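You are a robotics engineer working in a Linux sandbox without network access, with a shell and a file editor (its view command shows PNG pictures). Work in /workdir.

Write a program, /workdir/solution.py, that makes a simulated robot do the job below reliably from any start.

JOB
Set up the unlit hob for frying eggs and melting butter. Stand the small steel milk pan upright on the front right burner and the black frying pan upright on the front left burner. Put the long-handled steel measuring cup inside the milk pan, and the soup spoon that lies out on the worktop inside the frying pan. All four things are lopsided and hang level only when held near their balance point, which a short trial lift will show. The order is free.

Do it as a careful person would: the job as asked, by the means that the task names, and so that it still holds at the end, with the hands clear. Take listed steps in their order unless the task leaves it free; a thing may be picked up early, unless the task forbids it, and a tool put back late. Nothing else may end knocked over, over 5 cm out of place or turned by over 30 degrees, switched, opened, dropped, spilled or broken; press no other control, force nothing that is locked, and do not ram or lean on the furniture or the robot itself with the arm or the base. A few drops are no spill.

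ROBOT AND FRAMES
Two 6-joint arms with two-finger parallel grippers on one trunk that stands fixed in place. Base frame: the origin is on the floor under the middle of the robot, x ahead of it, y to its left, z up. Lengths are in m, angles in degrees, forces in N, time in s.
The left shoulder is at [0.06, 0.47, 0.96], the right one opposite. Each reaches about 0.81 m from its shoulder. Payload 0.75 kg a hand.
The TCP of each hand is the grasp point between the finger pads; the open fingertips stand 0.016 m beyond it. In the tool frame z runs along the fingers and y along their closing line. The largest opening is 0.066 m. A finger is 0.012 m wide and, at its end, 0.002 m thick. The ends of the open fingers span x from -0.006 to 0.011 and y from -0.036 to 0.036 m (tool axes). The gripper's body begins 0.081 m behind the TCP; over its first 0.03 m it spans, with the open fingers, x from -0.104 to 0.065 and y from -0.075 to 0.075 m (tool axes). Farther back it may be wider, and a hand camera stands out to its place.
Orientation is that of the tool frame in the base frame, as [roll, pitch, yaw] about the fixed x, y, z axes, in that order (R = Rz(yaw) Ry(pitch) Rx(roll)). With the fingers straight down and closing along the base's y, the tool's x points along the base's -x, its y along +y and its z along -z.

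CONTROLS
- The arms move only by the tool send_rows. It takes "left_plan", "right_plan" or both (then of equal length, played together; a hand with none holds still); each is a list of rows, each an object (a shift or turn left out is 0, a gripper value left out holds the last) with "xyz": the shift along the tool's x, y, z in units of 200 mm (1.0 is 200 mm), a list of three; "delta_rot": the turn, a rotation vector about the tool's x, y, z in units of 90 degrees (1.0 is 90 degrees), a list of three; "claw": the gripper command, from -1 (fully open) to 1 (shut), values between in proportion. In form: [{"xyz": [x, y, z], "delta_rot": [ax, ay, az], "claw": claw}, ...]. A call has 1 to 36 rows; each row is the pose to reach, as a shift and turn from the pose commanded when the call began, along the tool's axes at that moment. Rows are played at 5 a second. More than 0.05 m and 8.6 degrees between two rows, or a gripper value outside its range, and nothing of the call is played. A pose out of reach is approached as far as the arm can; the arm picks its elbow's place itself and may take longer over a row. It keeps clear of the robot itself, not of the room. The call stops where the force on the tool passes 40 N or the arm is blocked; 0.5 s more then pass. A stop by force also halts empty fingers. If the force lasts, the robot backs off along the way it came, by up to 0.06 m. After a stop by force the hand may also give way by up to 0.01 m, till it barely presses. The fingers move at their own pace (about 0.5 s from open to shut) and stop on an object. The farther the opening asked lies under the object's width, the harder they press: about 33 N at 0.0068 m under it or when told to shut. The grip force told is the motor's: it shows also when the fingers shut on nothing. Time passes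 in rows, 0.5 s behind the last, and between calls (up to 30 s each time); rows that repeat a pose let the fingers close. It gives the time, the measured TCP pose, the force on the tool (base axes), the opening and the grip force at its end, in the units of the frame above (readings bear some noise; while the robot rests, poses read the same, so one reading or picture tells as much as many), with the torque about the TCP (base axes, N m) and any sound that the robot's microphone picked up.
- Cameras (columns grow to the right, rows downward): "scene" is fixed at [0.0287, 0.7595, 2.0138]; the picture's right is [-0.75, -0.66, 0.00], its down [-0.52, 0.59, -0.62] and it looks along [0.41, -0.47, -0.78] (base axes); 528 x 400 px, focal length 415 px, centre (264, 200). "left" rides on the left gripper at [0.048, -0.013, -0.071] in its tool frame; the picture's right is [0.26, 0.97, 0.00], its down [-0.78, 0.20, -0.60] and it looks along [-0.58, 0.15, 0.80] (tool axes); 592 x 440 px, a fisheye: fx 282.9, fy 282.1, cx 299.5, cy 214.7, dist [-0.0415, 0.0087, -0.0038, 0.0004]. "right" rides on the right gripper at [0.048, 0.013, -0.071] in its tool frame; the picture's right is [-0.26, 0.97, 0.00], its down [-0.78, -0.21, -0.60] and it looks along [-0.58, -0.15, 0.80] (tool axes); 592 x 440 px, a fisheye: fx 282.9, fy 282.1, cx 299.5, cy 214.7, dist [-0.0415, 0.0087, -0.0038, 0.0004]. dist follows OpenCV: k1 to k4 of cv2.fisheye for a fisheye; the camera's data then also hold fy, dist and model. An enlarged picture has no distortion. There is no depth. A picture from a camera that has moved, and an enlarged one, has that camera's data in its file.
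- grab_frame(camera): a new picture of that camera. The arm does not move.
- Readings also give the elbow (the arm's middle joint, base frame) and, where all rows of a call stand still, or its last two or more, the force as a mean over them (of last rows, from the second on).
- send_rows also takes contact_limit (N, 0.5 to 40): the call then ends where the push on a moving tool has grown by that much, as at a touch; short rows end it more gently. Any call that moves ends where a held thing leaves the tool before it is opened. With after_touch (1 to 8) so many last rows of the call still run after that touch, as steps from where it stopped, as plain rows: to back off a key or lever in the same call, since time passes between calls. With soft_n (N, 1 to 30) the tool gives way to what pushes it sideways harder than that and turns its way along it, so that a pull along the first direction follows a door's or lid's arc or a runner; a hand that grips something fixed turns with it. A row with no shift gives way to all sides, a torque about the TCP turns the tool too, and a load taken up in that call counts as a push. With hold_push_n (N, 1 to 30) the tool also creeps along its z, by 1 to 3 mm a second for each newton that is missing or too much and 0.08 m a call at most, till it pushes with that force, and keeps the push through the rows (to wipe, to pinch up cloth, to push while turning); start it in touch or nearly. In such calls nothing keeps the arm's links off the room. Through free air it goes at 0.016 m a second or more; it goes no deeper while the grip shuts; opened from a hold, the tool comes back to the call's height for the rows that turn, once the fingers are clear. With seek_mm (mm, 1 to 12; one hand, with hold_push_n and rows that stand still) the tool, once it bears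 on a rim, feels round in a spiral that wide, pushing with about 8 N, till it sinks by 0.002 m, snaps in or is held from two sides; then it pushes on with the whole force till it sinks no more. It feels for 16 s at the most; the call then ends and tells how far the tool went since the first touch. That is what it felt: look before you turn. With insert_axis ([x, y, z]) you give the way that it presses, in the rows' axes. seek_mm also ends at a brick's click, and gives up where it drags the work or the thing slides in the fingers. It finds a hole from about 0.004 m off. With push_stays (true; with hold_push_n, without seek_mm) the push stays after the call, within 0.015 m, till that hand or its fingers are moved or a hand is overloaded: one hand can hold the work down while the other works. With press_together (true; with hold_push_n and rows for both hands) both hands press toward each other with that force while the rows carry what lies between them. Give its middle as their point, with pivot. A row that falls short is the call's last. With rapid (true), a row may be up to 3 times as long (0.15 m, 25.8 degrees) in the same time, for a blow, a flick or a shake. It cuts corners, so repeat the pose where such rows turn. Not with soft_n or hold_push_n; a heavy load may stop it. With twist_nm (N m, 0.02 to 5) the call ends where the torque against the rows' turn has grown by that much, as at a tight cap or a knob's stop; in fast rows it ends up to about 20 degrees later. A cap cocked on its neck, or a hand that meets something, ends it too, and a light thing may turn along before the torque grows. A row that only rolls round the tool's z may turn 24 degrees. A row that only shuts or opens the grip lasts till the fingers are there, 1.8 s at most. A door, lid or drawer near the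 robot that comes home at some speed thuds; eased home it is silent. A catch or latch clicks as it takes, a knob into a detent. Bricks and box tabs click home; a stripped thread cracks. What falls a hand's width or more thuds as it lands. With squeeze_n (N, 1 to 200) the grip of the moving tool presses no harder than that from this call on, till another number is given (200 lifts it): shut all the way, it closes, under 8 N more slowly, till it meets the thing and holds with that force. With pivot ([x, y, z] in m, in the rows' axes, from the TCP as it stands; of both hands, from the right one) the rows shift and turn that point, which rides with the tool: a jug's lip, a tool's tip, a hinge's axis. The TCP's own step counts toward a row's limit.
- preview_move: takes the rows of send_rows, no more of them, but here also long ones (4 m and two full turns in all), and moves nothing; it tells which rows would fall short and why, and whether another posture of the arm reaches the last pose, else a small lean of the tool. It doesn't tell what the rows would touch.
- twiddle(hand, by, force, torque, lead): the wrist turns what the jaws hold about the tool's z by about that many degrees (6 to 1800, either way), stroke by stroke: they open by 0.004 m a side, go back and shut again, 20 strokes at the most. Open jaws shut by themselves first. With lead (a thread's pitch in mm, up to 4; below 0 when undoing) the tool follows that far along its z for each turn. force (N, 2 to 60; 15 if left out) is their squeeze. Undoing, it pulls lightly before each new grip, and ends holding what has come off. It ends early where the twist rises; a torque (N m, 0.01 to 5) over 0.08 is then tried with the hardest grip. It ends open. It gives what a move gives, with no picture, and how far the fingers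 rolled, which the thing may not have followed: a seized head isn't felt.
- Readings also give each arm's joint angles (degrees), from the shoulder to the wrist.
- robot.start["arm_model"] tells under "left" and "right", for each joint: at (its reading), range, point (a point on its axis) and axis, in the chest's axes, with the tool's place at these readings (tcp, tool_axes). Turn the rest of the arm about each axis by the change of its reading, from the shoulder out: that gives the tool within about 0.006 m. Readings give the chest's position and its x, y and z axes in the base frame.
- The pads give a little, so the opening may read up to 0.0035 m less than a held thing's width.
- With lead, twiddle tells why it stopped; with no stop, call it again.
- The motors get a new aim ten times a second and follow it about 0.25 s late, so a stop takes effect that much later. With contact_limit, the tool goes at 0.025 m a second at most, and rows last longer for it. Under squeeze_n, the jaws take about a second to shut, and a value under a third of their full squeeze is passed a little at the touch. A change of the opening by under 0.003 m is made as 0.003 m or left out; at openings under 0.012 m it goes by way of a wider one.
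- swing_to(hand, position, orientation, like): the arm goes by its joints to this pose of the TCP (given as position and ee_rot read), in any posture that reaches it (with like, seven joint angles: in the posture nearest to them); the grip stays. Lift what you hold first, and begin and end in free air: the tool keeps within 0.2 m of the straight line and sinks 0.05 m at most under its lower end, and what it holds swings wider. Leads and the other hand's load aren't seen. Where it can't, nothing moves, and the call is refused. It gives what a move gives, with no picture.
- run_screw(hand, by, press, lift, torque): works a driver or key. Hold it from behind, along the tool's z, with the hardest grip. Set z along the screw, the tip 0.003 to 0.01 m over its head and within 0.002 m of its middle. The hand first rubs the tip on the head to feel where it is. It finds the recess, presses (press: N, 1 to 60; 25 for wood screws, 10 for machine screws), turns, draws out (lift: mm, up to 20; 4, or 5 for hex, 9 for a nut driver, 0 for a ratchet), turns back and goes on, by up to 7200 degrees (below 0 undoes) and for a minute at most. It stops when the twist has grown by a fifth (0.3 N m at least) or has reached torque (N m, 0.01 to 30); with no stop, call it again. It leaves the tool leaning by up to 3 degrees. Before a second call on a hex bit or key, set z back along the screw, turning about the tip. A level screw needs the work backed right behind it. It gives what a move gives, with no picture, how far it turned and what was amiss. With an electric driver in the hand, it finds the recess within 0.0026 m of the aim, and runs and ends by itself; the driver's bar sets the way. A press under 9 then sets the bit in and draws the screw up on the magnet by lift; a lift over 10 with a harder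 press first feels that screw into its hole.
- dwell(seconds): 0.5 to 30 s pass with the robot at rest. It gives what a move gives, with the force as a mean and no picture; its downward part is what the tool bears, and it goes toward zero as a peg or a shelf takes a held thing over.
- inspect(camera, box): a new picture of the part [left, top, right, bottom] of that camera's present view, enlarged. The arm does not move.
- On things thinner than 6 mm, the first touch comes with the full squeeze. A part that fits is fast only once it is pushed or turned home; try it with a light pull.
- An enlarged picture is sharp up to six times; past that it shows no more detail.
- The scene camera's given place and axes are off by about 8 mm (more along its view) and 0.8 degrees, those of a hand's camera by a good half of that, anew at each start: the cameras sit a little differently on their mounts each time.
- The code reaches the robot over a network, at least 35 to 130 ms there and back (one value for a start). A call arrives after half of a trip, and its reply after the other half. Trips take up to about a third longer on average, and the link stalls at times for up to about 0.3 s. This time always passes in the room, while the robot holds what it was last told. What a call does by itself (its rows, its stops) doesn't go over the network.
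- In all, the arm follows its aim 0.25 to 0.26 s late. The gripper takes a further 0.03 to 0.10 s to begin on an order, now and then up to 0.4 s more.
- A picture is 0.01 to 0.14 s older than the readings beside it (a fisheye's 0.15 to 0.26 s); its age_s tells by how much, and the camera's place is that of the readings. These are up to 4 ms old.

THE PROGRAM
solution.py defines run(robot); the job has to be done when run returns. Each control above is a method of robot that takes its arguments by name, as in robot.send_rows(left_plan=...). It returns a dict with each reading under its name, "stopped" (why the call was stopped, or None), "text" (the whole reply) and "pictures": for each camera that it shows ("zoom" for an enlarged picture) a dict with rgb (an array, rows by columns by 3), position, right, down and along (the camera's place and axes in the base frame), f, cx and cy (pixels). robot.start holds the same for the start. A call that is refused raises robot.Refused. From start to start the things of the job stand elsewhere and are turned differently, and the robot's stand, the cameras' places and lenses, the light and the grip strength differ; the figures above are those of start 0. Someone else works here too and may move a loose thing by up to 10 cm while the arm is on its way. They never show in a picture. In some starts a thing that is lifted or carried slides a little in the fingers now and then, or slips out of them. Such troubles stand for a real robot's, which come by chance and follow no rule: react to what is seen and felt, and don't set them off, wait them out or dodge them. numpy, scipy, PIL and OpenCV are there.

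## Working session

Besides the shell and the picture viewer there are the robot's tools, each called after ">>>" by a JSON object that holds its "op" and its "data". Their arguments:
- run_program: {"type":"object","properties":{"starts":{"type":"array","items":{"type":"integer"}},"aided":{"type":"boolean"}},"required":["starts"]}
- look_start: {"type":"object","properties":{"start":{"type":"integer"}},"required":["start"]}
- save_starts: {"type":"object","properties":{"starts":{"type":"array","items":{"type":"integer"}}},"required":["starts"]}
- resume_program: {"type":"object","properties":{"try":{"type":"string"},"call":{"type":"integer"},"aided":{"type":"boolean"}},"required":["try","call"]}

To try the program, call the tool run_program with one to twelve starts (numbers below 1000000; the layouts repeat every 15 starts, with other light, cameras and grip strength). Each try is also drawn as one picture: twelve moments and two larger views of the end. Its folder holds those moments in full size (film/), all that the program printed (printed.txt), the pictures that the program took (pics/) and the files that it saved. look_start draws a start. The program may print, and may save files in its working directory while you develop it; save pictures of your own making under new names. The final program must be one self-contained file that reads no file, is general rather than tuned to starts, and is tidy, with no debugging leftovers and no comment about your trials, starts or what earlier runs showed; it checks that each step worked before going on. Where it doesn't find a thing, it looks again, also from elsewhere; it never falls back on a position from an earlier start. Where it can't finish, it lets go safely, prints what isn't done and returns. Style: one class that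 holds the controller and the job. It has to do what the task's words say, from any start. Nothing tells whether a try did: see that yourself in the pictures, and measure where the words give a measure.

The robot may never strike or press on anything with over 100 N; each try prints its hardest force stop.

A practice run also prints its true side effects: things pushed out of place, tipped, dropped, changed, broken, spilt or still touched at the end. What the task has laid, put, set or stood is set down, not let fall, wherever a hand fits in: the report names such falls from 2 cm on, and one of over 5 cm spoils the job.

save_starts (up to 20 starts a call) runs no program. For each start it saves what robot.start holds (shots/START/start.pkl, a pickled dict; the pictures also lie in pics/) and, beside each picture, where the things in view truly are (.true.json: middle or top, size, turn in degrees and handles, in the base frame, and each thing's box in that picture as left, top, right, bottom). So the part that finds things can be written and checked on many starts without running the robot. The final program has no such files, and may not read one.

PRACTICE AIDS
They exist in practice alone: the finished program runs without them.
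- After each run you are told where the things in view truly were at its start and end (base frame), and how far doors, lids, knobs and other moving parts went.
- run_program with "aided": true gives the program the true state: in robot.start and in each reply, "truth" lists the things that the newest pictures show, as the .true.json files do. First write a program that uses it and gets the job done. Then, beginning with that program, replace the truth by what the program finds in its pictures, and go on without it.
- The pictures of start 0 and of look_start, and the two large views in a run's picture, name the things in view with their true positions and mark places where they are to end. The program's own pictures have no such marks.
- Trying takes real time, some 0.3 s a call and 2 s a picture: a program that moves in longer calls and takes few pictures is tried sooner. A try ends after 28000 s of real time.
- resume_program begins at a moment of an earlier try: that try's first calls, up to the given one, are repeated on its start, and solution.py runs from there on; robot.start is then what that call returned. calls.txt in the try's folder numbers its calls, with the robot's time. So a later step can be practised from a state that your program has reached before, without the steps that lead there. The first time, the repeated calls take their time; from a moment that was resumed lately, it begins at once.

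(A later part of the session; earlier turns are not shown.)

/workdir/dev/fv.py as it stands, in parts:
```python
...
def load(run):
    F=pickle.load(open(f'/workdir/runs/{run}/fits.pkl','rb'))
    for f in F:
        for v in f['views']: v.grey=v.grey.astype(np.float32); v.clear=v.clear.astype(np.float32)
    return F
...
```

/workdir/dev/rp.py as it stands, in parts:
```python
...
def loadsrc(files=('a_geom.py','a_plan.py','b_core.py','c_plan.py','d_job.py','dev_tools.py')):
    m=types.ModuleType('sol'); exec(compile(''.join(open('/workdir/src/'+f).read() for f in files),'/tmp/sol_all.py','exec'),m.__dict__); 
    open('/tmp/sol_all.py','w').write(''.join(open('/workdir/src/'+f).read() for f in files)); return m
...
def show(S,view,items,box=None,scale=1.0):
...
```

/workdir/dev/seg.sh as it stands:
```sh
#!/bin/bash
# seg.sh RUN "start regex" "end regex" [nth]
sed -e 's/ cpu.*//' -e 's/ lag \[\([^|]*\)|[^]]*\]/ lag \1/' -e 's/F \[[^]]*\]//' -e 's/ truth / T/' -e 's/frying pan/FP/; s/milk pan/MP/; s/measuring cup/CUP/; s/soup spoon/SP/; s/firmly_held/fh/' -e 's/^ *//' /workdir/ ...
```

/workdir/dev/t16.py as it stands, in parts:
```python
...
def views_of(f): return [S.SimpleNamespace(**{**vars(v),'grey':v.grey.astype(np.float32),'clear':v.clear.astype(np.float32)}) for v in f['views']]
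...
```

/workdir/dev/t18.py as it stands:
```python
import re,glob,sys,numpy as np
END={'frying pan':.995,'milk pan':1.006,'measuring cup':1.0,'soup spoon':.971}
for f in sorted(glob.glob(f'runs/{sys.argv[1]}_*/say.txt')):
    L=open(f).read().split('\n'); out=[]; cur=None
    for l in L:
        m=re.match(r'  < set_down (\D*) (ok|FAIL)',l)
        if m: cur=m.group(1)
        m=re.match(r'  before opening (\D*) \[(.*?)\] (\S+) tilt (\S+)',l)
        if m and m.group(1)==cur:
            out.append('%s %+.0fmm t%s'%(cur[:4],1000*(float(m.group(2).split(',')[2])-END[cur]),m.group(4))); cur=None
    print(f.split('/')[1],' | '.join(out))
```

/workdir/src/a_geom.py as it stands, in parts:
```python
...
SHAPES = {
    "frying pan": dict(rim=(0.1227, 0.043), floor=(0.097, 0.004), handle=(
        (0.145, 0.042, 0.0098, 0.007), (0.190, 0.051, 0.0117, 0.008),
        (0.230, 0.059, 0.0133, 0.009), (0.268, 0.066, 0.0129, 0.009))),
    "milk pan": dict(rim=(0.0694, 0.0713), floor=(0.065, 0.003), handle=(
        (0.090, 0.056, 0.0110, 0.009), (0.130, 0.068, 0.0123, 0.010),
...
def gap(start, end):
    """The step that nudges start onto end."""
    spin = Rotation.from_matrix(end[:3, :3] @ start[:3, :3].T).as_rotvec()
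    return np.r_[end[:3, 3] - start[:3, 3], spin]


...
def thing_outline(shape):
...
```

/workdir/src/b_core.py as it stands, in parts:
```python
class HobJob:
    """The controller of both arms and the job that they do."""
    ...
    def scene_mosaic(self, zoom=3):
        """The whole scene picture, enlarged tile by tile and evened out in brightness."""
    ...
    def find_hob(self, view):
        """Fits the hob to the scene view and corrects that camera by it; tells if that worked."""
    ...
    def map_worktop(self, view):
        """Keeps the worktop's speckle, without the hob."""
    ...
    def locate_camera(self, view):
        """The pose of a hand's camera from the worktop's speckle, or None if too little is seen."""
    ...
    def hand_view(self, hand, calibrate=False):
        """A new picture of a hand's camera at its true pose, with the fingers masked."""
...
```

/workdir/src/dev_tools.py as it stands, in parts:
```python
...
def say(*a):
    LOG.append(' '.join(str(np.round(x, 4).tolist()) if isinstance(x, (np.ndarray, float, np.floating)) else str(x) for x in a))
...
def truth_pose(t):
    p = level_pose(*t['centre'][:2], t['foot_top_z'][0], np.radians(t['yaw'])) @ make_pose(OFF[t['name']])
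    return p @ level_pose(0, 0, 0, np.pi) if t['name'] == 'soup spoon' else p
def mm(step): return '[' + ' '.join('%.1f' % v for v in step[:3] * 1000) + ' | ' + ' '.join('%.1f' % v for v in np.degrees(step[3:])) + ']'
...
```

View /workdir/runs/014_start52/film.png

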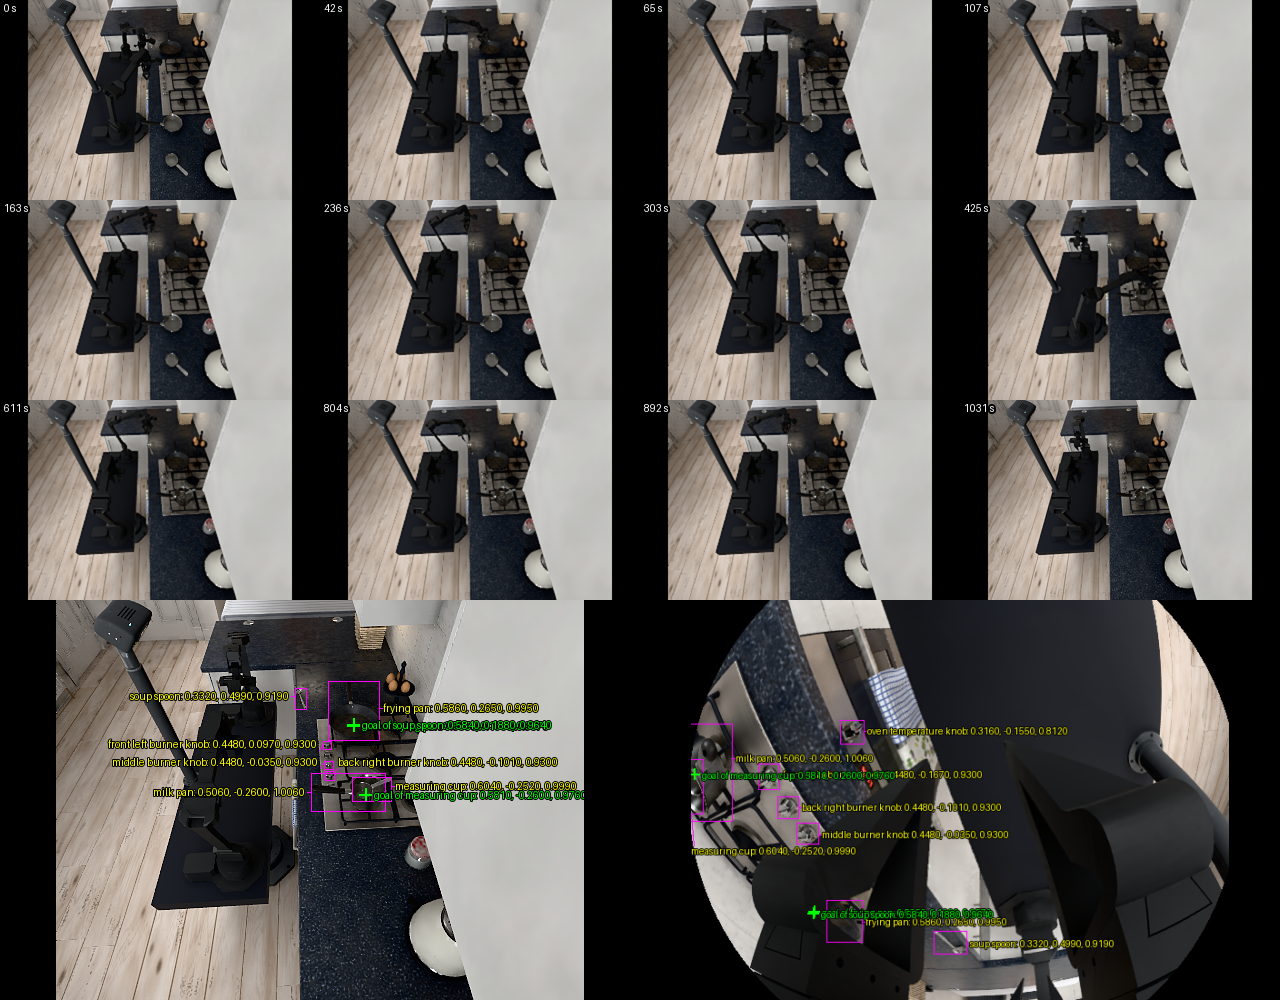

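```bash
cd /workdir; dev/seg.sh 014_start52 "PLAN SP" "< search SP" 6 | tail -32 | cut -c1-170; echo ---- 51; dev/seg.sh 014_start51 "PLAN SP" "PLAN MP" 1 | grep -v "^play.*open 0.00" | cut -c1-170 | tail -32
```

```text
play 1 #210 t 257 at [0.3644, 0.5269, 0.9811] lag -1.2 -0.4 7.9   open 0.0379 
< track SP ok [0.62] #212 err [-0.5, -2.6, 0.6] yaw 0.5 tilt 15.6/17 T[0.366, 0.562, 0.919, 86.0, 0.903, 0.936] 
play 2 #213 t 258 at [0.3581, 0.5361, 0.9671] lag -1.1 2.1 5.2   open 0.0379 
play 1 #214 t 259 at [0.3593, 0.5393, 0.9658] lag -0.3 2.2 -1.3   open 0.0379 
play 3 #215 t 260 at [0.3563, 0.5562, 0.9479] lag -2.0 0.9 -4.5   open 0.0379 
play 1 #216 t 261 at [0.3549, 0.557, 0.9426] lag -2.2 0.3 -4.1   open 0.0379 
< track SP ok [0.52] #218 err [-0.4, -1.9, -2.2] yaw 0.2 tilt 15.6/17 T[0.366, 0.562, 0.919, 86.0, 0.903, 0.936] 
play 2 #219 t 262 at [0.3534, 0.562, 0.9324] lag -3.0 2.0 -6.1   open 0.0372 
play 1 #220 t 263 at [0.3535, 0.5621, 0.9321] lag -3.9 4.1 -7.8   open 0.0369 
play 1 #221 t 264 at [0.3535, 0.5622, 0.9319] lag -4.7 5.9 -9.3   open 0.0367 
play 1 #222 t 265 at [0.3534, 0.5624, 0.9319] lag -5.4 7.6 -10.8   open 0.0369 
play 1 #223 t 266 at [0.3534, 0.5624, 0.932] lag -6.1 9.3 -12.4   open 0.0369 
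play 1 #224 t 266 at [0.3533, 0.5625, 0.932] lag -6.7 10.9 -14.0   open 0.0370 
grip 0 #225 t 268 at [0.3532, 0.5689, 0.928] lag -6.7 4.5 -10.1   open 0.0037
play 3 #226 t 269 at [0.3465, 0.573, 0.9389] lag 0.9 -0.1 9.8   open 0.0034 
play 2 #227 t 270 at [0.3473, 0.5733, 0.9533] lag 0.4 -0.4 9.5   open 0.0034 
< fh SP ok [] #227 err [-1.9, 0.7, -8.6] yaw -2.2 tilt 18.3/32 T[0.361, 0.57, 0.947, 90.0, 0.927, 0.967] slide 0 droop [0.0, 0.0, 0.0]
play 6 #228 t 272 at [0.3416, 0.5731, 0.9688] lag -1.9 0.5 4.7   open 0.0034 
< fh SP ok [] #228 err [0.3, 1.3, -7.9] yaw -3.1 tilt 0.1/18 T[0.358, 0.569, 0.961, 91.0, 0.944, 0.979] slide 0 droop [0.0, 0.0, 0.0]
play 3 #229 t 273 at [0.3508, 0.5454, 0.9717] lag 2.0 -3.0 8.1   open 0.0032 
< fh SP ok [] #229 err [1.2, 0.8, -9.0] yaw -4.1 tilt 0.4/23 T[0.365, 0.542, 0.965, 85.0, 0.947, 0.982] slide 0 droop [0.0, 0.0, 0.0]
play 3 #230 t 274 at [0.3648, 0.5152, 0.9794] lag 1.4 -3.1 6.9   open 0.0000 
< fh SP FAIL [] #230 err [-9.1, 31.7, -23.0] yaw -4.1 tilt 0.4/87 T[0.375, 0.511, 0.979, 85.0, 0.949, 1.009] slide 0 droop [0.0, 0.0, 0.0]
< give_up_load SP ok [] #230 err [4.0, 1.7, -15.3] yaw -11.6 tilt 0.3/87 T[0.375, 0.511, 0.979, 85.0, 0.949, 1.009] slide 0 droop [0.0, 0.0, 0.0]
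before opening FP [0.586, 0.265, 0.995] 89.0 tilt 0 #231 t 274 at [0.3648, 0.5152, 0.9794] lag 1.4 -3.1 6.9   open 0.0000
before opening SP [0.375, 0.511, 0.979] 85.0 tilt 87 #231 t 274 at [0.3648, 0.5152, 0.9794] lag 1.4 -3.1 6.9   open 0.0000
grip 0.038 #232 t 276 at [0.3653, 0.5143, 0.9801] lag 0.9 -2.2 6.2   open 0.0379
play 6 #233 t 277 at [0.3539, 0.4812, 1.0375] lag 0.0 -2.7 7.6   open 0.0379 
grip 0.066 #234 t 278 at [0.3536, 0.4807, 1.0383] lag 0.3 -2.2 6.8   open 0.0660
play 20 #235 t 283 at [0.3092, 0.5295, 1.1215] lag 2.1 -0.3 0.9   open 0.0660 
play 12 #237 t 287 at [0.3149, 0.478, 1.1263] lag 3.0 -1.4 -4.4   open 0.0660 
< search SP ok [[0.54, 0.25, 0.22], [0.2, 0.17, 0.18], [0.27, 0.23, 0.0], [0.55, 0.56, 0.55, 0.55, 0.55, 0.55, 0.55]] #239 err [-1.0, -0.6, 1.3] yaw -0.1 tilt 17.5/13 T[0
---- 51
< fh SP ok [] #99 err [2.9, 17.7, 1.1] yaw -2.5 tilt 0.5/12 T[0.336, 0.715, 0.945, 100.0, 0.931, 0.96] slide 0 droop [0.0, 0.0, 0.0]
< fh SP ok [] #100 err [5.0, 18.8, 1.1] yaw -2.9 tilt 0.7/12 T[0.346, 0.68, 0.959, 94.0, 0.945, 0.973] slide 0 droop [0.0, 0.0, 0.0]
< fh SP ok [] #101 err [6.2, 18.4, 1.0] yaw -2.8 tilt 0.4/12 T[0.357, 0.647, 0.962, 87.0, 0.948, 0.976] slide 0 droop [0.0, 0.0, 0.0]
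< fh SP ok [] #102 err [8.6, 18.7, 0.7] yaw -2.6 tilt 0.0/12 T[0.364, 0.614, 0.967, 80.0, 0.952, 0.981] slide 0 droop [0.0, 0.0, 0.0]
< fh SP ok [] #103 err [9.6, 19.0, 1.4] yaw -3.3 tilt 0.2/12 T[0.375, 0.582, 0.972, 74.0, 0.957, 0.987] slide 0 droop [0.0, 0.0, 0.0]
< fh SP ok [] #104 err [11.4, 18.6, 1.0] yaw -3.1 tilt 0.9/11 T[0.381, 0.551, 0.974, 67.0, 0.958, 0.989] slide 0 droop [0.0, 0.0, 0.0]
< fh SP ok [] #105 err [13.5, 18.0, 1.9] yaw -3.3 tilt 0.6/12 T[0.39, 0.522, 0.977, 61.0, 0.963, 0.992] slide 0 droop [0.0, 0.0, 0.0]
< fh SP ok [] #106 err [15.3, 17.9, 2.1] yaw -2.4 tilt 0.2/12 T[0.401, 0.494, 0.987, 53.0, 0.972, 1.003] slide 0 droop [0.0, 0.0, 0.0]
< fh SP ok [] #107 err [16.6, 16.9, 1.9] yaw -3.0 tilt 1.4/14 T[0.413, 0.467, 0.998, 47.0, 0.983, 1.013] slide 0 droop [0.0, 0.0, 0.0]
< fh SP ok [] #108 err [18.0, 15.5, 2.2] yaw -2.9 tilt 0.4/12 T[0.426, 0.44, 1.002, 40.0, 0.987, 1.017] slide 0 droop [0.0, 0.0, 0.0]
< fh SP ok [] #109 err [19.7, 13.7, 1.9] yaw -3.5 tilt 0.3/13 T[0.439, 0.413, 1.016, 34.0, 1.0, 1.031] slide 0 droop [0.0, 0.0, 0.0]
< fh SP ok [] #110 err [21.4, 12.2, 1.8] yaw -3.2 tilt 0.4/12 T[0.452, 0.388, 1.031, 27.0, 1.015, 1.046] slide 0 droop [0.0, 0.0, 0.0]
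< fh SP ok [] #111 err [22.0, 11.6, 2.4] yaw -3.1 tilt 0.0/12 T[0.468, 0.362, 1.045, 20.0, 1.029, 1.061] slide 0 droop [0.0, 0.0, 0.0]
< fh SP ok [] #112 err [23.2, 9.2, 1.8] yaw -3.0 tilt 0.6/12 T[0.483, 0.339, 1.046, 14.0, 1.029, 1.062] slide 0 droop [0.0, 0.0, 0.0]
< fh SP ok [] #113 err [24.2, 8.3, 2.5] yaw -3.4 tilt 0.3/13 T[0.501, 0.313, 1.045, 7.0, 1.029, 1.061] slide 0 droop [0.0, 0.0, 0.0]
< fh SP ok [] #114 err [24.7, 5.8, 2.5] yaw -3.1 tilt 0.3/13 T[0.518, 0.289, 1.037, 0.0, 1.02, 1.053] slide 0 droop [0.0, 0.0, 0.0]
< fh SP ok [] #115 err [25.0, 4.6, 2.6] yaw -3.4 tilt 0.3/13 T[0.539, 0.263, 1.037, -6.0, 1.021, 1.052] slide 0 droop [0.0, 0.0, 0.0]
< fh SP ok [] #116 err [25.2, 2.5, 3.4] yaw -3.4 tilt 0.4/12 T[0.559, 0.24, 1.032, -13.0, 1.016, 1.049] slide 0 droop [0.0, 0.0, 0.0]
< stands_still FP ok [0.55] #118 err [0.7, 4.3, 0.0] yaw -0.3 tilt 0.0/0 T[0.587, 0.313, 0.995, 89.0, 0.957, 1.033] slide 0 droop [0.0, 0.0, 0.0]
before opening FP [0.586, 0.313, 0.995] 88.0 tilt 0 #127 t 124 at [0.6021, 0.2378, 0.9913] lag -5.8 -0.3 -22.6   open 0.0046
before opening SP [0.562, 0.233, 0.98] -10.0 tilt 29 #127 t 124 at [0.6021, 0.2378, 0.9913] lag -5.8 -0.3 -22.6   open 0.0046
grip 0.019 #128 t 126 at [0.5993, 0.2387, 0.9784] lag -2.9 -1.1 -9.8   open 0.0187
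play 8 #129 t 128 at [0.5672, 0.2488, 1.0196] lag -3.1 0.4 24.1   open 0.0187 
< track SP FAIL [0.23] #131 err [23.8, 4.4, 0.8] yaw -5.4 tilt 1.2/15 T[0.564, 0.235, 0.978, -11.0, 0.953, 1.002] 
grip 0.066 #132 t 130 at [0.5675, 0.2485, 1.0197] lag -3.4 0.7 24.0   open 0.0659
play 9 #133 t 133 at [0.5224, 0.3339, 1.1279] lag -2.4 0.7 6.3   open 0.0659 
play 12 #135 t 136 at [0.4753, 0.2283, 1.1179] lag -0.8 0.6 4.1   open 0.0659 
< search SP ok [[0.29, 0.29, 0.27], [0.48, 0.41, 0.33], [0.51, 0.23, 0.22], [0.52, 0.52, 0.41, 0.38, 0.38, 0.49, 0.29]] #137 err [1.2, 1.2, -5.7] yaw 0.5 tilt 15.9/15 T[0
play 8 #138 t 148 at [0.3425, 0.306, 1.1411] lag -6.0 3.0 10.7   open 0.0659 
< search MP ok [[0.69, 0.47, 0.36], [0.31, 0.31, 0.3]] #149 err [-0.5, 0.8, -0.0] yaw -0.0 tilt 0.0/0 T[0.407, -0.466, 0.959, -178.0, 0.91, 1.008] 
< search CUP ok [[0.72, 0.49, 0.39], [0.47, 0.41, 0.38]] #149 err [0.5, 0.9, -0.0] yaw 0.5 tilt 0.0/0 T[0.375, -0.674, 0.936, -170.0, 0.91, 0.962] 
PLAN MP r 0.067 az   75 tilt 25 yaw -178> 180 cost 1.07
```

```bash
cd /workdir; echo ---- 50; dev/seg.sh 014_start50 "PLAN FP" "PLAN MP" 1 | grep -v "^play" | grep -v "^< fh" | cut -c1-190;  dev/seg.sh 014_start50 "PLAN CUP" "PLAN XX" 1 | grep -v "^play" | grep -v "^< fh" | cut -c1-190; echo ---- 46;  dev/seg.sh 014_start46 "before opening FP" "PLAN SP" 1 | cut -c1-190; python3 dev/t18.py 014
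```

```text
---- 50
PLAN FP r 0.110 az   35 tilt 33 yaw   91>  91 cost 0.78
grip 0.028 #23 t 34 at [0.4202, 0.4538, 1.1101] lag 0.2 0.4 4.3   open 0.0281
< track FP ok [0.63] #30 err [0.6, -0.6, -4.0] yaw 0.3 tilt 0.0/0 T[0.5, 0.547, 0.948, 90.0, 0.91, 0.986] 
< track FP ok [0.59] #35 err [0.6, -0.8, -4.9] yaw 0.3 tilt 0.0/0 T[0.5, 0.547, 0.948, 90.0, 0.91, 0.986] 
grip 0 #37 t 47 at [0.4396, 0.567, 0.9303] lag 1.1 -0.4 1.6   open 0.0036
before opening FP [0.533, 0.27, 0.996] 90.0 tilt 1 #71 t 70 at [0.4796, 0.2918, 0.9798] lag 3.4 -0.8 7.4   open 0.0044
before opening SP [0.341, 0.67, 0.919] -90.0 tilt 0 #71 t 70 at [0.4796, 0.2918, 0.9798] lag 3.4 -0.8 7.4   open 0.0044
grip 0.028 #72 t 72 at [0.4803, 0.2908, 0.9801] lag 2.7 0.2 7.0   open 0.0283
< search FP ok [[0.32, 0.28, 0.27], [0.59, 0.33, 0.32]] #75 err [0.6, -0.1, -0.0] yaw 0.2 tilt 0.0/0 T[0.532, 0.27, 0.995, 90.0, 0.957, 1.033] 
PLAN SP r 0.050 az    0 tilt 25 yaw   91> 121 cost 0.67
grip 0.038 #76 t 76 at [0.4581, 0.3213, 1.03] lag 0.8 1.0 14.7   open 0.0385
< track SP ok [0.59] #81 err [-0.3, 1.6, 1.0] yaw 0.3 tilt 0.0/0 T[0.341, 0.67, 0.919, -90.0, 0.91, 0.928] 
< track SP ok [0.54] #87 err [0.0, 1.1, 0.2] yaw 0.5 tilt 0.0/0 T[0.341, 0.67, 0.919, -90.0, 0.91, 0.928] 
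grip 0 #92 t 94 at [0.345, 0.6653, 0.9314] lag 2.3 2.2 3.9   open 0.0052
< stands_still FP ok [0.43] #110 err [0.6, -0.1, -0.0] yaw 0.2 tilt 0.0/0 T[0.532, 0.27, 0.995, 90.0, 0.957, 1.033] slide 0 droop [0.0, 0.0, 0.0]
before opening FP [0.532, 0.27, 0.995] 90.0 tilt 0 #117 t 120 at [0.5474, 0.1907, 0.9805] lag 0.3 -1.1 2.7   open 0.0052
before opening SP [0.527, 0.189, 0.971] -62.0 tilt 8 #117 t 120 at [0.5474, 0.1907, 0.9805] lag 0.3 -1.1 2.7   open 0.0052
grip 0.019 #118 t 121 at [0.5475, 0.1918, 0.978] lag 0.2 -2.1 5.2   open 0.0192
< track SP ok [0.68] #121 err [8.9, -1.5, -2.1] yaw 0.2 tilt 16.9/13 T[0.528, 0.19, 0.971, -62.0, 0.956, 0.986] 
< search MP ok [[0.65, 0.48, 0.42], [0.36, 0.35, 0.3]] #133 err [-0.2, 0.2, 0.0] yaw -0.5 tilt 0.0/0 T[0.448, -0.513, 0.959, -13.0, 0.91, 1.008] 
< search CUP ok [[0.69, 0.34, 0.36], [0.45, 0.43, 0.42]] #133 err [0.4, 1.2, -0.0] yaw 0.4 tilt 0.0/0 T[0.434, -0.747, 0.936, 12.0, 0.91, 0.962] 
PLAN MP r 0.067 az  -50 tilt  0 yaw  -13> -89 cost 0.77
PLAN CUP r 0.059 az    0 tilt 25 yaw   13>  17 cost 1.47
grip 0.038 #193 t 207 at [0.4953, -0.2926, 1.0652] lag 0.5 1.7 5.7   open 0.0380
< track CUP ok [0.66] #197 err [1.0, 1.1, -0.9] yaw 0.1 tilt 0.0/0 T[0.434, -0.747, 0.936, 12.0, 0.91, 0.962] 
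< track CUP ok [0.65] #203 err [1.5, 2.3, -0.2] yaw 0.4 tilt 0.0/0 T[0.434, -0.747, 0.936, 12.0, 0.91, 0.962] 
grip 0 #208 t 222 at [0.4721, -0.7329, 0.9563] lag 2.1 -1.2 6.5   open 0.0138
< search MP FAIL [[0.31, 0.26, 0.24], [0.31, 0.22, 0.22]] #256 err [1.9, -0.1, 0.0] yaw 1.2 tilt 0.0/0 T[0.531, -0.335, 1.006, -90.0, 0.957, 1.055] slide 1 droop [-1.0, 0.0, -0.0]
< stands_still MP ok [] #256 err [1.9, -0.1, 0.0] yaw 1.2 tilt 0.0/0 T[0.531, -0.335, 1.006, -90.0, 0.957, 1.055] slide 1 droop [-1.0, 0.0, -0.0]
before opening MP [0.531, -0.335, 1.006] -89.0 tilt 0 #270 t 262 at [0.5871, -0.2401, 1.0231] lag -0.5 -0.8 -11.2   open 0.0138
before opening CUP [0.557, -0.255, 0.999] 16.0 tilt 9 #270 t 262 at [0.5871, -0.2401, 1.0231] lag -0.5 -0.8 -11.2   open 0.0138
grip 0.03 #271 t 264 at [0.587, -0.2406, 1.0109] lag -0.3 -0.3 1.0   open 0.0299
< track CUP ok [0.63] #274 err [1.7, 0.8, 1.4] yaw 0.3 tilt 8.3/8 T[0.55, -0.255, 0.999, 18.0, 0.961, 1.037] 
< search FP ok [[0.57, 0.36, 0.32], [0.61, 0.29, 0.29]] #277 err [0.5, -0.2, -0.0] yaw 0.2 tilt 0.0/0 T[0.532, 0.27, 0.995, 90.0, 0.957, 1.033] 
< track SP ok [0.62] #278 err [5.6, -3.4, -1.1] yaw -1.6 tilt 34.3/13 T[0.528, 0.19, 0.971, -62.0, 0.956, 0.986] 
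< search MP ok [[0.46, 0.32, 0.25], [0.57, 0.18]] #279 err [-0.7, -0.3, -0.0] yaw 0.2 tilt 0.0/0 T[0.53, -0.336, 1.006, -86.0, 0.957, 1.055] 
< track CUP ok [0.69] #280 err [-0.2, 3.1, 3.7] yaw -0.1 tilt 8.0/8 T[0.55, -0.255, 0.999, 18.0, 0.961, 1.037] 
PLAN SP None
grip 0.066 #281 t 274 at [0.0928, 0.191, 1.1311] lag 0.4 0.9 4.1   open 0.0658
< search SP ok [[0.35, 0.35, 0.32], [0.6, 0.41, 0.3], [0.57, 0.27, 0.16]] #287 err [3.6, -6.4, -5.0] yaw 1.4 tilt 0.0/13 T[0.528, 0.19, 0.971, -62.0, 0.956, 0.986] 
< search FP ok [[0.57, 0.34, 0.3], [0.61, 0.31, 0.29]] #289 err [0.5, -0.2, -0.0] yaw 0.2 tilt 0.0/0 T[0.532, 0.27, 0.995, 90.0, 0.957, 1.033] 
< track SP ok [0.69] #290 err [3.3, -7.0, -1.6] yaw 0.0 tilt 13.9/13 T[0.528, 0.19, 0.971, -62.0, 0.956, 0.986] 
< search MP ok [[0.46, 0.26, 0.2], [0.56, 0.21, 0.16]] #291 err [-0.7, -0.4, -0.0] yaw 0.1 tilt 0.0/0 T[0.53, -0.336, 1.006, -86.0, 0.957, 1.055] 
< track CUP ok [0.72] #292 err [-0.3, 5.6, 6.1] yaw 0.1 tilt 8.2/8 T[0.55, -0.255, 0.999, 18.0, 0.961, 1.037] 
---- 46
before opening FP [0.587, 0.218, 0.995] 87.0 tilt 3 #76 t 66 at [0.5283, 0.2305, 0.9802] lag -0.8 -1.3 -4.8   open 0.0025
before opening SP [0.42, 0.6, 0.919] 0.0 tilt 0 #76 t 66 at [0.5283, 0.2305, 0.9802] lag -0.8 -1.3 -4.8   open 0.0025
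grip 0.028 #77 t 67 at [0.5284, 0.2309, 0.9718] lag -0.9 -1.7 3.6   open 0.0275
play 7 #78 t 69 at [0.5061, 0.2568, 1.0164] lag 0.3 1.0 22.6   open 0.0275 
< search FP FAIL [[0.34, 0.33, 0.25], [0.42, 0.33]] #80 err [-1.6, 0.5, 0.3] yaw 3.3 tilt 0.8/0 T[0.588, 0.218, 0.995, 87.0, 0.957, 1.033] 
grip 0.066 #81 t 71 at [0.5064, 0.2579, 1.0182] lag 0.0 -0.1 20.7   open 0.0655
play 19 #82 t 76 at [0.5246, 0.3056, 1.1133] lag -4.3 2.8 17.4   open 0.0655 
play 11 #84 t 79 at [0.4712, 0.2067, 1.1209] lag -1.6 -1.8 6.3   open 0.0655 
< search FP ok [[0.32, 0.33, 0.26], [0.58, 0.25, 0.23]] #86 err [2.4, -0.2, 0.0] yaw -0.9 tilt 0.0/0 T[0.588, 0.218, 0.995, 87.0, 0.957, 1.033] 
PLAN SP r 0.050 az    0 tilt 35 yaw -180> 146 cost 1.33
014_start45 fryi +0mm t2 | soup +8mm t3 | milk +0mm t2 | meas +1mm t10
014_start46 fryi +0mm t3 | soup +0mm t2 | milk +0mm t0 | meas +0mm t9
014_start47 fryi +0mm t3 | soup +0mm t2 | milk +0mm t1 | meas +5mm t2
014_start48 fryi +0mm t0 | soup +0mm t1 | milk +0mm t1 | meas -1mm t9
014_start49 fryi +0mm t0 | soup +0mm t1 | milk +0mm t0 | meas +3mm t5
014_start50 fryi +1mm t1 | soup +0mm t8 | milk +0mm t1 | meas -1mm t9
014_start51 fryi +1mm t4 | soup +9mm t29 | milk +0mm t1 | meas +2mm t7
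014_start52 fryi +0mm t3 | milk +0mm t2 | meas -1mm t9
```

```bash
cd /workdir; dev/seg.sh 014_start51 "PLAN SP" "< fh SP" 1 | cut -c1-170; dev/seg.sh 014_start45 "PLAN SP" "before opening SP" 1 | grep -v "^play" | cut -c1-170 | sed -n '1,7p;$p'; python3 - <<'E'
import re,glob,numpy as np
for f in sorted(glob.glob('runs/01[0134]_*/say.txt')):
    L=open(f).read().split('\n'); o=[]
    for l in L:
        m=re.match(r'  < (track|lift|stands_still) soup spoon (ok|FAIL) \[(.*?)\].*err \[(.*?)\] yaw (\S+) tilt (\S+)/(\S+) truth \[(.*?)\]',l)
        if m:
            e=np.array(eval(m.group(4))); y=np.radians(eval(m.group(8))[3]); al=e[0]*np.cos(y)+e[1]*np.sin(y); ac=-e[0]*np.sin(y)+e[1]*np.cos(y)
            o.append('%s%s %s(%.0f,%.0f,%.0f)t%s'%(m.group(1)[0],'' if m.group(2)=='ok' else '!',m.group(3),al,ac,e[2],m.group(7)))
    print(f.split('/')[1][-7:],' '.join(o[:7]))
E
```

```text
PLAN SP r 0.050 az    0 tilt 35 yaw  -83> 163 cost 0.75
grip 0.038 #82 t 79 at [0.5042, 0.3599, 1.0273] lag -1.4 0.9 19.6   open 0.0380
play 16 #83 t 83 at [0.3455, 0.6965, 1.0021] lag 3.2 2.1 3.7   open 0.0380 
play 2 #84 t 84 at [0.3477, 0.6998, 0.9876] lag 2.1 -0.3 0.0   open 0.0380 
< track SP ok [0.27] #86 err [-1.0, 12.3, -0.1] yaw -0.1 tilt 0.0/0 T[0.339, 0.714, 0.919, 98.0, 0.91, 0.928] 
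play 3 #87 t 85 at [0.3485, 0.7137, 0.9653] lag 0.2 0.7 0.7   open 0.0380 
play 1 #88 t 86 at [0.3463, 0.7172, 0.9648] lag 0.6 -0.0 1.3   open 0.0380 
play 3 #89 t 88 at [0.3456, 0.7299, 0.9422] lag -0.5 0.9 0.2   open 0.0380 
play 1 #90 t 88 at [0.3439, 0.7323, 0.9396] lag 0.2 1.1 8.1   open 0.0380 
< track SP ok [0.28] #92 err [-1.8, 17.9, 1.1] yaw -0.3 tilt 0.0/0 T[0.339, 0.714, 0.919, 98.0, 0.91, 0.928] 
play 2 #93 t 90 at [0.3413, 0.7419, 0.932] lag 1.4 2.7 1.9   open 0.0380 
play 1 #94 t 90 at [0.3415, 0.7443, 0.9316] lag 2.5 3.2 4.0   open 0.0380 
play 1 #95 t 91 at [0.3416, 0.7454, 0.9321] lag 3.4 2.8 5.5   open 0.0380 
play 1 #96 t 92 at [0.3424, 0.7457, 0.9324] lag 3.6 2.2 6.8   open 0.0380 
grip 0 #97 t 94 at [0.3427, 0.7458, 0.9327] lag 3.3 2.1 6.5   open 0.0048
play 3 #98 t 95 at [0.3447, 0.7466, 0.9512] lag 1.8 1.8 17.8   open 0.0048 
play 1 #99 t 96 at [0.3442, 0.7467, 0.9583] lag 2.3 1.9 17.2   open 0.0048 
< fh SP ok [] #99 err [2.9, 17.7, 1.1] yaw -2.5 tilt 0.5/12 T[0.336, 0.715, 0.945, 100.0, 0.931, 0.96] slide 0 droop [0.0, 0.0, 0.0]
PLAN SP r 0.050 az    0 tilt 25 yaw   73> -31 cost 1.75
grip 0.038 #84 t 79 at [0.5128, 0.3255, 1.0258] lag -1.5 1.8 19.2   open 0.0374
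< track SP ok [0.63] #88 err [0.4, 1.8, -2.2] yaw -0.2 tilt 0.0/0 T[0.598, 0.754, 0.919, -107.0, 0.91, 0.928] 
< track SP ok [0.55] #95 err [2.2, 2.0, -2.7] yaw -0.5 tilt 0.0/0 T[0.598, 0.754, 0.919, -107.0, 0.91, 0.928] 
grip 0 #100 t 95 at [0.5909, 0.7454, 0.9294] lag 2.2 -0.2 5.7   open 0.0040
< fh SP ok [] #102 err [1.1, 1.7, -3.9] yaw 0.1 tilt 0.7/2 T[0.598, 0.754, 0.947, -107.0, 0.937, 0.957] slide 0 droop [0.0, 0.0, 0.0]
< fh SP ok [] #103 err [1.3, 2.0, -3.5] yaw 0.1 tilt 0.4/2 T[0.606, 0.715, 0.958, -116.0, 0.948, 0.969] slide 0 droop [0.0, 0.0, 0.0]
before opening SP [0.633, 0.239, 0.979] 148.0 tilt 3 #124 t 122 at [0.6192, 0.2504, 0.989] lag 2.1 0.6 9.8   open 0.0036
start16 t 0.59(2,-1,-1)t0 t 0.51(4,-0,-1)t0 l (4,0,-1)t2 t 0.66(1,1,-2)t0 t 0.69(2,-2,-0)t0
start17 t 0.56(-1,-2,-1)t0 t 0.49(1,-2,-1)t0 l (1,-1,-2)t0 t 0.67(-5,5,6)t0 t 0.7(0,3,5)t0
start18 t 0.64(0,1,-0)t0 t 0.6(-0,0,-1)t0 l (0,1,-2)t3 t 0.71(-0,4,-5)t3 t 0.76(2,6,-8)t3
start20 t 0.59(-1,-2,-0)t0 t 0.56(2,-3,-2)t0 l (3,-2,-2)t6 t 0.71(1,5,0)t4 t 0.78(4,-1,-10)t4
start26 t 0.54(-3,1,-0)t0 t 0.47(-3,-1,-1)t0 l (-2,2,-1)t11 t 0.62(2,3,-4)t17 t 0.72(2,-3,2)t17
start27 t 0.61(-1,0,0)t0 t 0.58(-1,1,0)t0 l (-0,1,-0)t6 t 0.76(1,1,-2)t0 t 0.76(2,0,-1)t0
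start28 t 0.64(-0,-1,-2)t0 t! 0.14(-57,4,-2)t0 t 0.64(-1,0,-1)t0 t 0.6(-1,1,-2)t0 l (-0,1,-3)t2 t 0.74(-2,4,6)t0 t 0.67(2,6,9)t0
start29 t 0.62(0,-4,-8)t0 t 0.47(-0,-1,-2)t0 l (1,-1,-2)t4 t 0.71(2,-1,-1)t0 t 0.76(1,0,0)t0
start30 t 0.45(-0,7,-1)t0 t 0.29(5,5,1)t0 l (4,4,2)t11 t 0.65(-1,7,5)t13 t 0.73(-1,-1,-2)t13
start31 t 0.62(-2,-0,-0)t0 t 0.51(3,0,-3)t0 l (3,1,-2)t2 t 0.68(-4,2,-2)t3 t 0.62(3,-1,-5)t3
start32 t 0.65(12,-5,0)t0 t 0.59(13,-6,-0)t0 l (14,-6,-1)t5 t 0.73(1,-4,6)t0 t 0.71(5,-5,6)t0
start33 t 0.64(1,-1,1)t0 t 0.55(1,-1,0)t0 l (1,-1,-0)t1 t 0.7(0,-1,0)t0 t 0.71(2,6,-6)t0 t 0.71(2,8,-6)t0
start34 t! -0.04(88,-3,0)t0 t 0.64(0,2,-0)t0 t 0.49(-1,2,-2)t0 l (-2,2,-3)t1 t! -0.02(1,-1,60)t17 t 0.71(-5,0,-8)t17
start35 t 0.64(-3,-2,1)t0 t 0.58(-3,-2,1)t0 l (-3,-1,-0)t6 t 0.71(7,5,-13)t0 t 0.72(7,0,-12)t0
start36 t 0.61(-0,1,-2)t0 t 0.54(-1,2,-2)t0 l (1,3,-4)t1 t 0.67(-2,3,2)t13 t 0.66(1,-2,-6)t13
start37 t 0.69(-0,0,-0)t0 t 0.6(-0,0,-1)t0 l (0,0,-2)t2 t 0.7(-0,2,2)t0 t 0.7(4,-1,-1)t0
start38 t 0.65(-0,-2,0)t0 t 0.56(-0,-3,-0)t0 l (0,-2,0)t0 t 0.69(3,0,-1)t0 t 0.71(2,-2,1)t0
start39 t 0.63(1,1,1)t0 t 0.57(-0,1,-0)t0 l (3,3,-8)t23 t 0.72(3,-0,-1)t13 t 0.73(3,-2,3)t13
start40 t 0.72(-3,0,-1)t0 t 0.59(-5,0,-2)t0 l (-6,2,-4)t7 t 0.51(-7,-9,-2)t0 t 0.63(1,-8,5)t0
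start41 t 0.69(-2,0,-1)t0 t 0.56(-1,1,-0)t0 l (2,1,-2)t17 t 0.7(-0,-1,-0)t4 t 0.75(1,0,-1)t4
start42 t 0.48(-2,-0,-0)t0 t 0.48(-1,-0,-0)t0 l (-1,0,-0)t3 t 0.71(0,0,-1)t4 t 0.74(2,1,-1)t4 t 0.71(3,-3,1)t4
start43 t 0.55(0,-3,0)t0 t 0.44(-1,-3,-2)t0 l (-1,-1,-3)t10 t 0.69(1,-2,1)t0 t 0.68(2,-1,0)t0
start44 t 0.65(0,2,-1)t0 t 0.6(1,3,-0)t0 l (2,2,-3)t1 t 0.74(1,-1,1)t0 t 0.75(1,1,-1)t0
start45 t 0.63(-2,-0,-2)t0 t 0.55(-3,2,-3)t0 l (-2,1,-4)t2 t 0.67(0,3,4)t0 t 0.79(-0,-1,-2)t0
start46 t 0.69(3,1,-2)t0 t 0.56(3,0,-1)t0 l (4,0,-1)t4 t 0.76(1,0,-2)t0 t 0.77(1,-0,-2)t0
start47 t 0.63(-2,-1,0)t0 t 0.56(-2,-1,0)t0 l (-1,0,-0)t3 t 0.65(-9,3,7)t4 t 0.76(-1,-1,-2)t4
start48 t 0.64(-2,1,0)t0 t 0.61(-2,1,0)t0 l (-3,1,0)t3 t 0.75(-1,5,-5)t0 t 0.76(0,0,-1)t0
start49 t 0.47(1,5,1)t0 t! -0.0(74,-26,1)t13 t 0.46(-0,4,-1)t13 t 0.4(1,0,1)t13 l (1,3,0)t1 t 0.66(2,2,3)t0 t 0.78(-0,-2,-4)t0
start50 t 0.59(-2,-0,1)t0 t 0.54(-1,0,0)t0 l (-1,-0,-1)t8 t 0.68(6,7,-2)t13 t 0.62(6,3,-1)t13 t 0.69(8,-0,-2)t13
start51 t 0.27(12,-1,-0)t0 t 0.28(18,-1,1)t0 l (17,-6,1)t12 t! 0.23(23,9,1)t15 t 0.67(1,8,-8)t15
start52 t 0.46(15,6,-1)t0 t! 0.03(55,23,-1)t17 t 0.61(-1,0,-2)t17 t 0.5(-1,0,-4)t17 t 0.59(-3,1,1)t17 t 0.51(4,1,-4)t17 t 0.61(-4,0,0)t17
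```

```bash
cd /workdir; grep "search soup" runs/014_start51/say.txt | cut -c1-200 | head -2; grep "fix" runs/014_start51/say.txt | head -5; cat > dev/v1.py <<'E'
from t19 import *
import cv2
run,n0,n1=sys.argv[1],int(sys.argv[2]),int(sys.argv[3]); ims=[]
for f in pickle.load(open(f'/workdir/runs/{run}/fits.pkl','rb')):
    if n0<=f['n']<=n1 and f['views']:
        o=S.thing_outline(S.SHAPES[f['name']]); T=f['W']@S.truth_pose(f['truth']); row=[]
        for v in views_of(f)[-2:]:
            im=show(S,v,[(o,T,(0,255,0)),(o,f['prior'],(0,0,255))]); row.append(cv2.resize(im,(592,440)))
        ims.append(np.hstack(row))
cv2.imwrite('/tmp/v.png',np.vstack(ims))
E
cd dev; python3 v1.py 014_start51 86 92
```

```text
  < search soup spoon ok [[0.48, 0.4, 0.44], [0.4, 0.37, 0.38]] #22 err [-0.7, 8.1, -0.0] yaw -0.3 tilt 0.0/0 truth [0.339, 0.714, 0.919, 98.0, 0.91, 0.928]  cpu 4.6
  < search soup spoon ok [[0.29, 0.29, 0.27], [0.48, 0.41, 0.33], [0.51, 0.23, 0.22], [0.52, 0.52, 0.41, 0.38, 0.38, 0.49, 0.29]] #137 err [1.2, 1.2, -5.7] yaw 0.5 tilt 15.9/15 truth [0.564, 0.235, 0.
    fix 1 [14.3 9.8 -6.3 | -0.5 -0.8 -1.5] mount [-1.6 2.0 1.6 | 0.1 -0.1 0.1]
    fix 2 [3.0 -3.2 2.8 | 0.9 0.1 0.3] mount [-2.8 1.9 1.4 | -0.2 0.7 0.1]
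    fix 3 [-3.9 -6.8 -2.8 | -0.7 0.0 0.1] mount [-7.9 1.7 3.2 | -0.3 0.4 0.0]
    fix 1 [-0.6 9.5 6.8 | -0.5 -0.3 -3.1] mount [0.0 2.2 -1.9 | 0.1 0.0 0.1]
    fix 2 [2.4 -0.5 -0.4 | 0.1 0.3 -0.0] mount [0.2 1.7 -1.6 | -0.2 0.0 0.2]
```

View /tmp/v.png

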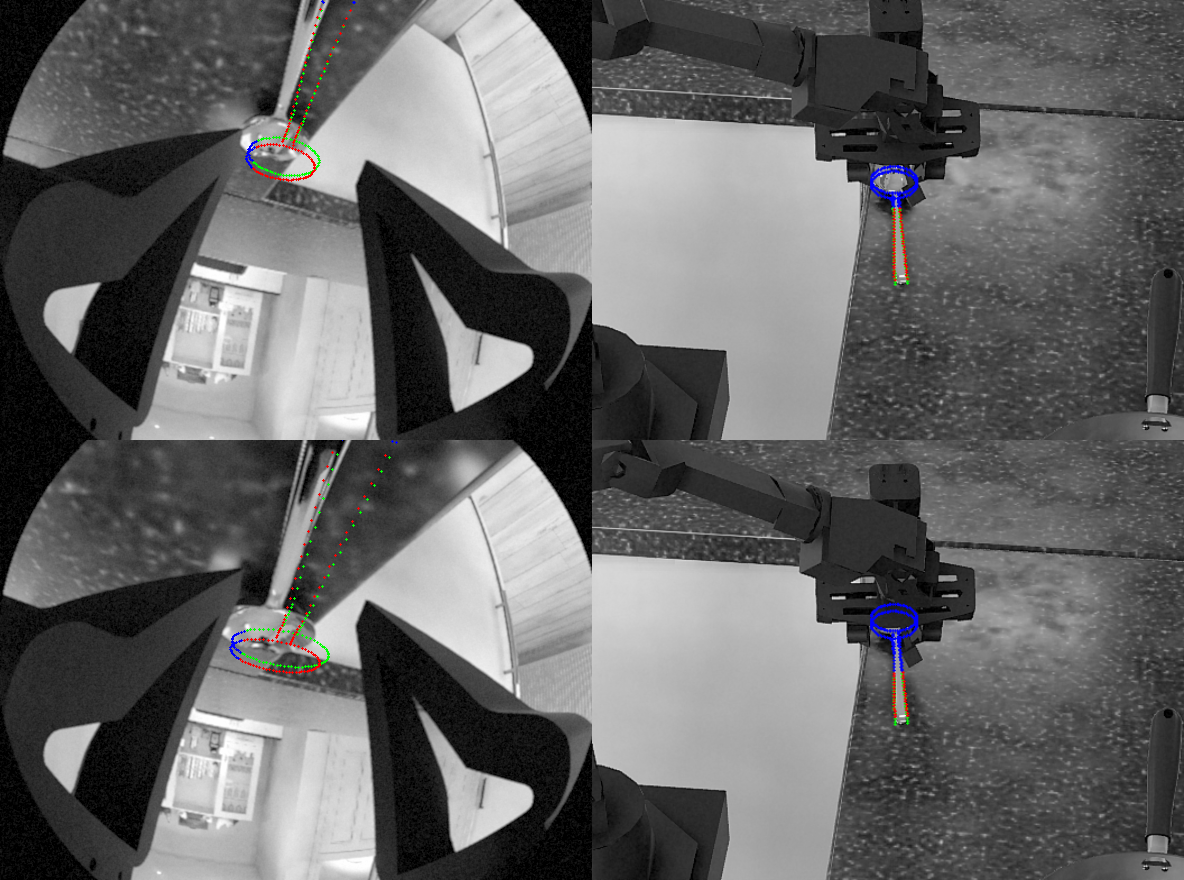

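```bash
cd /workdir/dev; cat > t25.py <<'E'
from rp import *
import glob,sys
from multiprocessing import Pool
S=loadsrc()
def setup(run):
    log=pickle.load(open(f'/workdir/runs/{run}/log.pkl','rb'))
    i=[k for k,(n,a,r) in enumerate(log) if n=='grab_frame' and a['camera']=='scene'][0]
    class R:
        start=log[0][2]; k=i
        def grab_frame(s,**a): return log[s.k][2]
        def inspect(s,**a): s.k+=1; return log[s.k][2]
    job=S.HobJob(R()); job.reading=log[i-1][2]; sc=job.scene_mosaic(); job.find_hob(sc); job.map_worktop(sc)
    return log,job
def at(log,job,k):
    job.robot.k=k; job.reading=[l[2] for l in log[:k] if 'left_position' in l[2]][-1]
def one(run):
    log,job=setup(run); F={f['n']:f for f in pickle.load(open(f'/workdir/runs/{run}/fits.pkl','rb')) if f['kind']=='track'}; out=run[-7:]; last=None
    for k,(n,a,r) in enumerate(log):
        if n=='grab_frame' and a['camera']!='scene':
            h=a['camera']; f=F.get(k+1) or F.get(k)
            if log[k-1][0]=='swing_to':
                at(log,job,k); m=len(job.fixes[h]); job.hand_view(h,True); out+=('' if last=='s' else ' | ')+('+' if len(job.fixes[h])>m else '-'); last='s'
            elif f and log[k+2][0]=='send_rows' and f['hand'][2,3]>0.95 and abs(f['prior'][2,3]-.91)<.01 and last!=f['name']:
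                last=f['name']; at(log,job,k); v=job.hand_view(h); p=job.locate_camera(v)
                out+=' %s %s'%(f['name'][:2],'-' if p is None else S.mm(S.gap(v.pose,p)))
    return out
if __name__=='__main__':
    for r in Pool(2).imap(one,[p.split('/')[3] for p in sorted(glob.glob('/workdir/runs/01[134]_*/fits.pkl'))]): print(r,flush=True)
E
time python3 t25.py
```

```text
start30 | ++++- fr - so [-6.3 -1.4 0.5 | 0.1 -0.5 0.7] | +++++ mi [0.1 -1.0 1.5 | 0.3 0.0 -0.2] me [-1.0 -2.2 0.4 | 0.2 -0.1 -0.2]
start31 | +++++ fr [0.6 -2.0 -1.2 | 0.4 0.8 0.4] so [0.1 0.8 0.4 | -0.5 -0.4 0.3] | +++++ mi [-2.2 1.9 3.7 | 0.0 -0.2 -0.7] me [-2.5 3.8 -0.1 | 0.3 -0.4 -0.8]
start32 | +++++ fr [3.5 -3.7 0.3 | 0.1 1.3 -0.5] so [0.5 -0.1 -0.7 | -0.3 0.1 0.0] | +++++ mi - me [1.3 -0.2 0.1 | 0.2 -0.1 -0.0]
start33 | +++++ fr - so [1.5 1.2 -0.6 | -0.1 0.1 0.2] | -++++ mi [0.7 0.1 1.4 | -0.1 0.1 -0.1] me [0.8 -1.2 -1.3 | 0.5 -0.1 0.1] | +++++++++++++++++++++++++++++++++++++++++++++++++++++++++++++++++++++++++++++++++++++++++++++++++++++++++
start34 | +++++ fr [1.6 -5.1 -0.4 | 0.1 1.4 0.6] so [3.0 0.6 -0.3 | -0.6 0.4 0.7] | +++++ mi [1.9 -1.1 -0.3 | -0.1 0.2 -0.2] me [0.7 -1.3 0.5 | 0.4 -0.1 -0.5]
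start35 | +++++ fr [2.0 -2.2 -1.1 | 0.2 0.4 0.2] so [0.2 0.1 -0.5 | -0.3 -0.0 0.3] | +++++ mi [3.2 -2.2 -1.0 | -0.0 0.5 -0.5] me [0.8 -2.0 1.5 | 0.3 -0.1 -0.2]
start36 | ++++- fr [2.5 -2.8 0.2 | 0.5 0.8 -0.3] so [1.3 5.8 -0.5 | 0.2 -0.4 0.9] | +++++ mi - me [-0.3 -2.2 0.7 | 0.3 -0.2 -0.6]
start37 | +++++ fr - so [1.1 1.8 -0.8 | 0.3 -0.4 0.5] | +++++ mi - me [-1.7 0.3 1.5 | 0.2 -0.3 0.0]
start38 | +++++ fr - so [-0.6 0.8 1.7 | -0.2 -0.3 0.2] | +++++ mi [0.0 -0.3 0.7 | 0.0 -0.1 -0.2] me [-0.1 -1.8 1.3 | 0.3 -0.4 0.1]
start39 | +++-+ fr - so [-1.3 2.3 -0.5 | -0.1 0.1 0.4] | +++++ mi [0.1 -1.1 1.8 | 0.2 -0.0 -0.3] me [1.2 -0.1 -0.1 | 0.2 0.0 -0.1]
start40 | +++++ fr [3.4 -2.0 0.9 | 0.4 0.8 -0.2] so [-0.1 3.0 1.3 | 0.0 0.2 0.1] | +++++ mi [0.7 -0.8 -0.3 | 0.1 -0.0 -0.4] me [0.1 -0.6 -0.3 | -0.0 -0.1 -0.4]
start41 | +++-+ fr - so - | +++++ mi [0.4 0.1 1.2 | 0.0 0.1 -0.4] me [0.4 -0.1 1.3 | -0.0 -0.3 -0.2]
start42 | +++-+ fr - so [-0.2 0.4 -0.1 | -0.0 -0.1 0.3] | +++++ mi [-0.3 -0.1 0.0 | 0.1 -0.2 -0.2] me [0.3 1.1 -1.8 | -0.1 -0.2 -0.1]
start43 | +++++ fr - so [2.2 0.1 0.8 | -0.2 0.3 0.4] | +++++ mi [0.9 -0.7 1.5 | 0.0 -0.0 -0.4] me [0.1 -1.7 0.1 | 0.2 -0.1 -0.3]
start44 | +++-+ fr - so [-0.7 -0.7 -0.0 | 0.1 -0.1 -0.0] | +++++ mi [0.7 -0.7 0.9 | -0.1 -0.1 -0.3] me [-0.5 -1.0 -0.2 | 0.1 0.0 -0.3]
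start45 | +++-+ fr [-0.2 3.3 -6.6 | 0.7 -0.7 0.0] so [-0.9 -1.5 1.0 | -0.1 -0.2 0.1] | +++++ mi [-0.4 -0.8 -0.1 | 0.2 0.0 -0.1] me [-0.4 -0.8 0.6 | 0.1 0.0 -0.2]
start46 | +++++ fr - so [-0.3 -0.7 1.2 | -0.6 -0.1 -0.2] | +++++ mi [-0.1 0.4 2.1 | 0.0 -0.1 -0.3] me [0.0 -0.2 0.5 | 0.3 -0.2 -0.3]
start47 | ++++- fr [1.5 -3.3 -1.1 | 0.4 0.8 -0.1] so [0.2 2.2 -1.0 | -0.5 -0.0 0.2] | +++++ mi - me [0.7 -0.7 0.7 | 0.3 -0.1 -0.3]
start48 | +++-+ fr - so [-1.0 0.7 -1.0 | -0.1 -0.1 0.1] | +++++ mi [0.2 -0.2 0.2 | -0.0 -0.1 -0.1] me [0.7 -0.8 0.7 | 0.0 -0.0 -0.0]
start49 | +++-+ fr - so [4.3 2.2 -0.2 | -0.0 -0.4 0.1] | +++++ mi [1.8 -2.0 3.2 | -0.1 0.0 -0.7] me [1.0 -1.3 0.4 | 0.4 -0.2 -0.7]
start50 | +++++ fr [3.6 -3.9 1.6 | 0.3 0.6 -0.5] so [-0.4 0.7 1.0 | 0.2 -0.2 -0.0] | +++++ mi [0.1 -1.5 -0.3 | 0.1 0.0 -0.1] me [-0.6 -1.4 1.3 | 0.3 -0.1 -0.0]
start51 | ++--- fr - so - | +++++ mi [-0.0 0.2 2.2 | 0.5 -0.0 -0.1] me [0.4 -0.8 1.6 | 0.2 -0.0 0.0]
start52 | ++++- fr - so [-1.0 -2.2 5.4 | -0.7 -1.1 0.2] | +++++ mi [-1.6 -0.1 -0.4 | -0.1 -0.0 -0.4] me [-1.0 -0.6 0.4 | 0.3 -0.4 -0.4] so -
real	1m41.801s
user	3m8.333s
sys	0m8.805s
```

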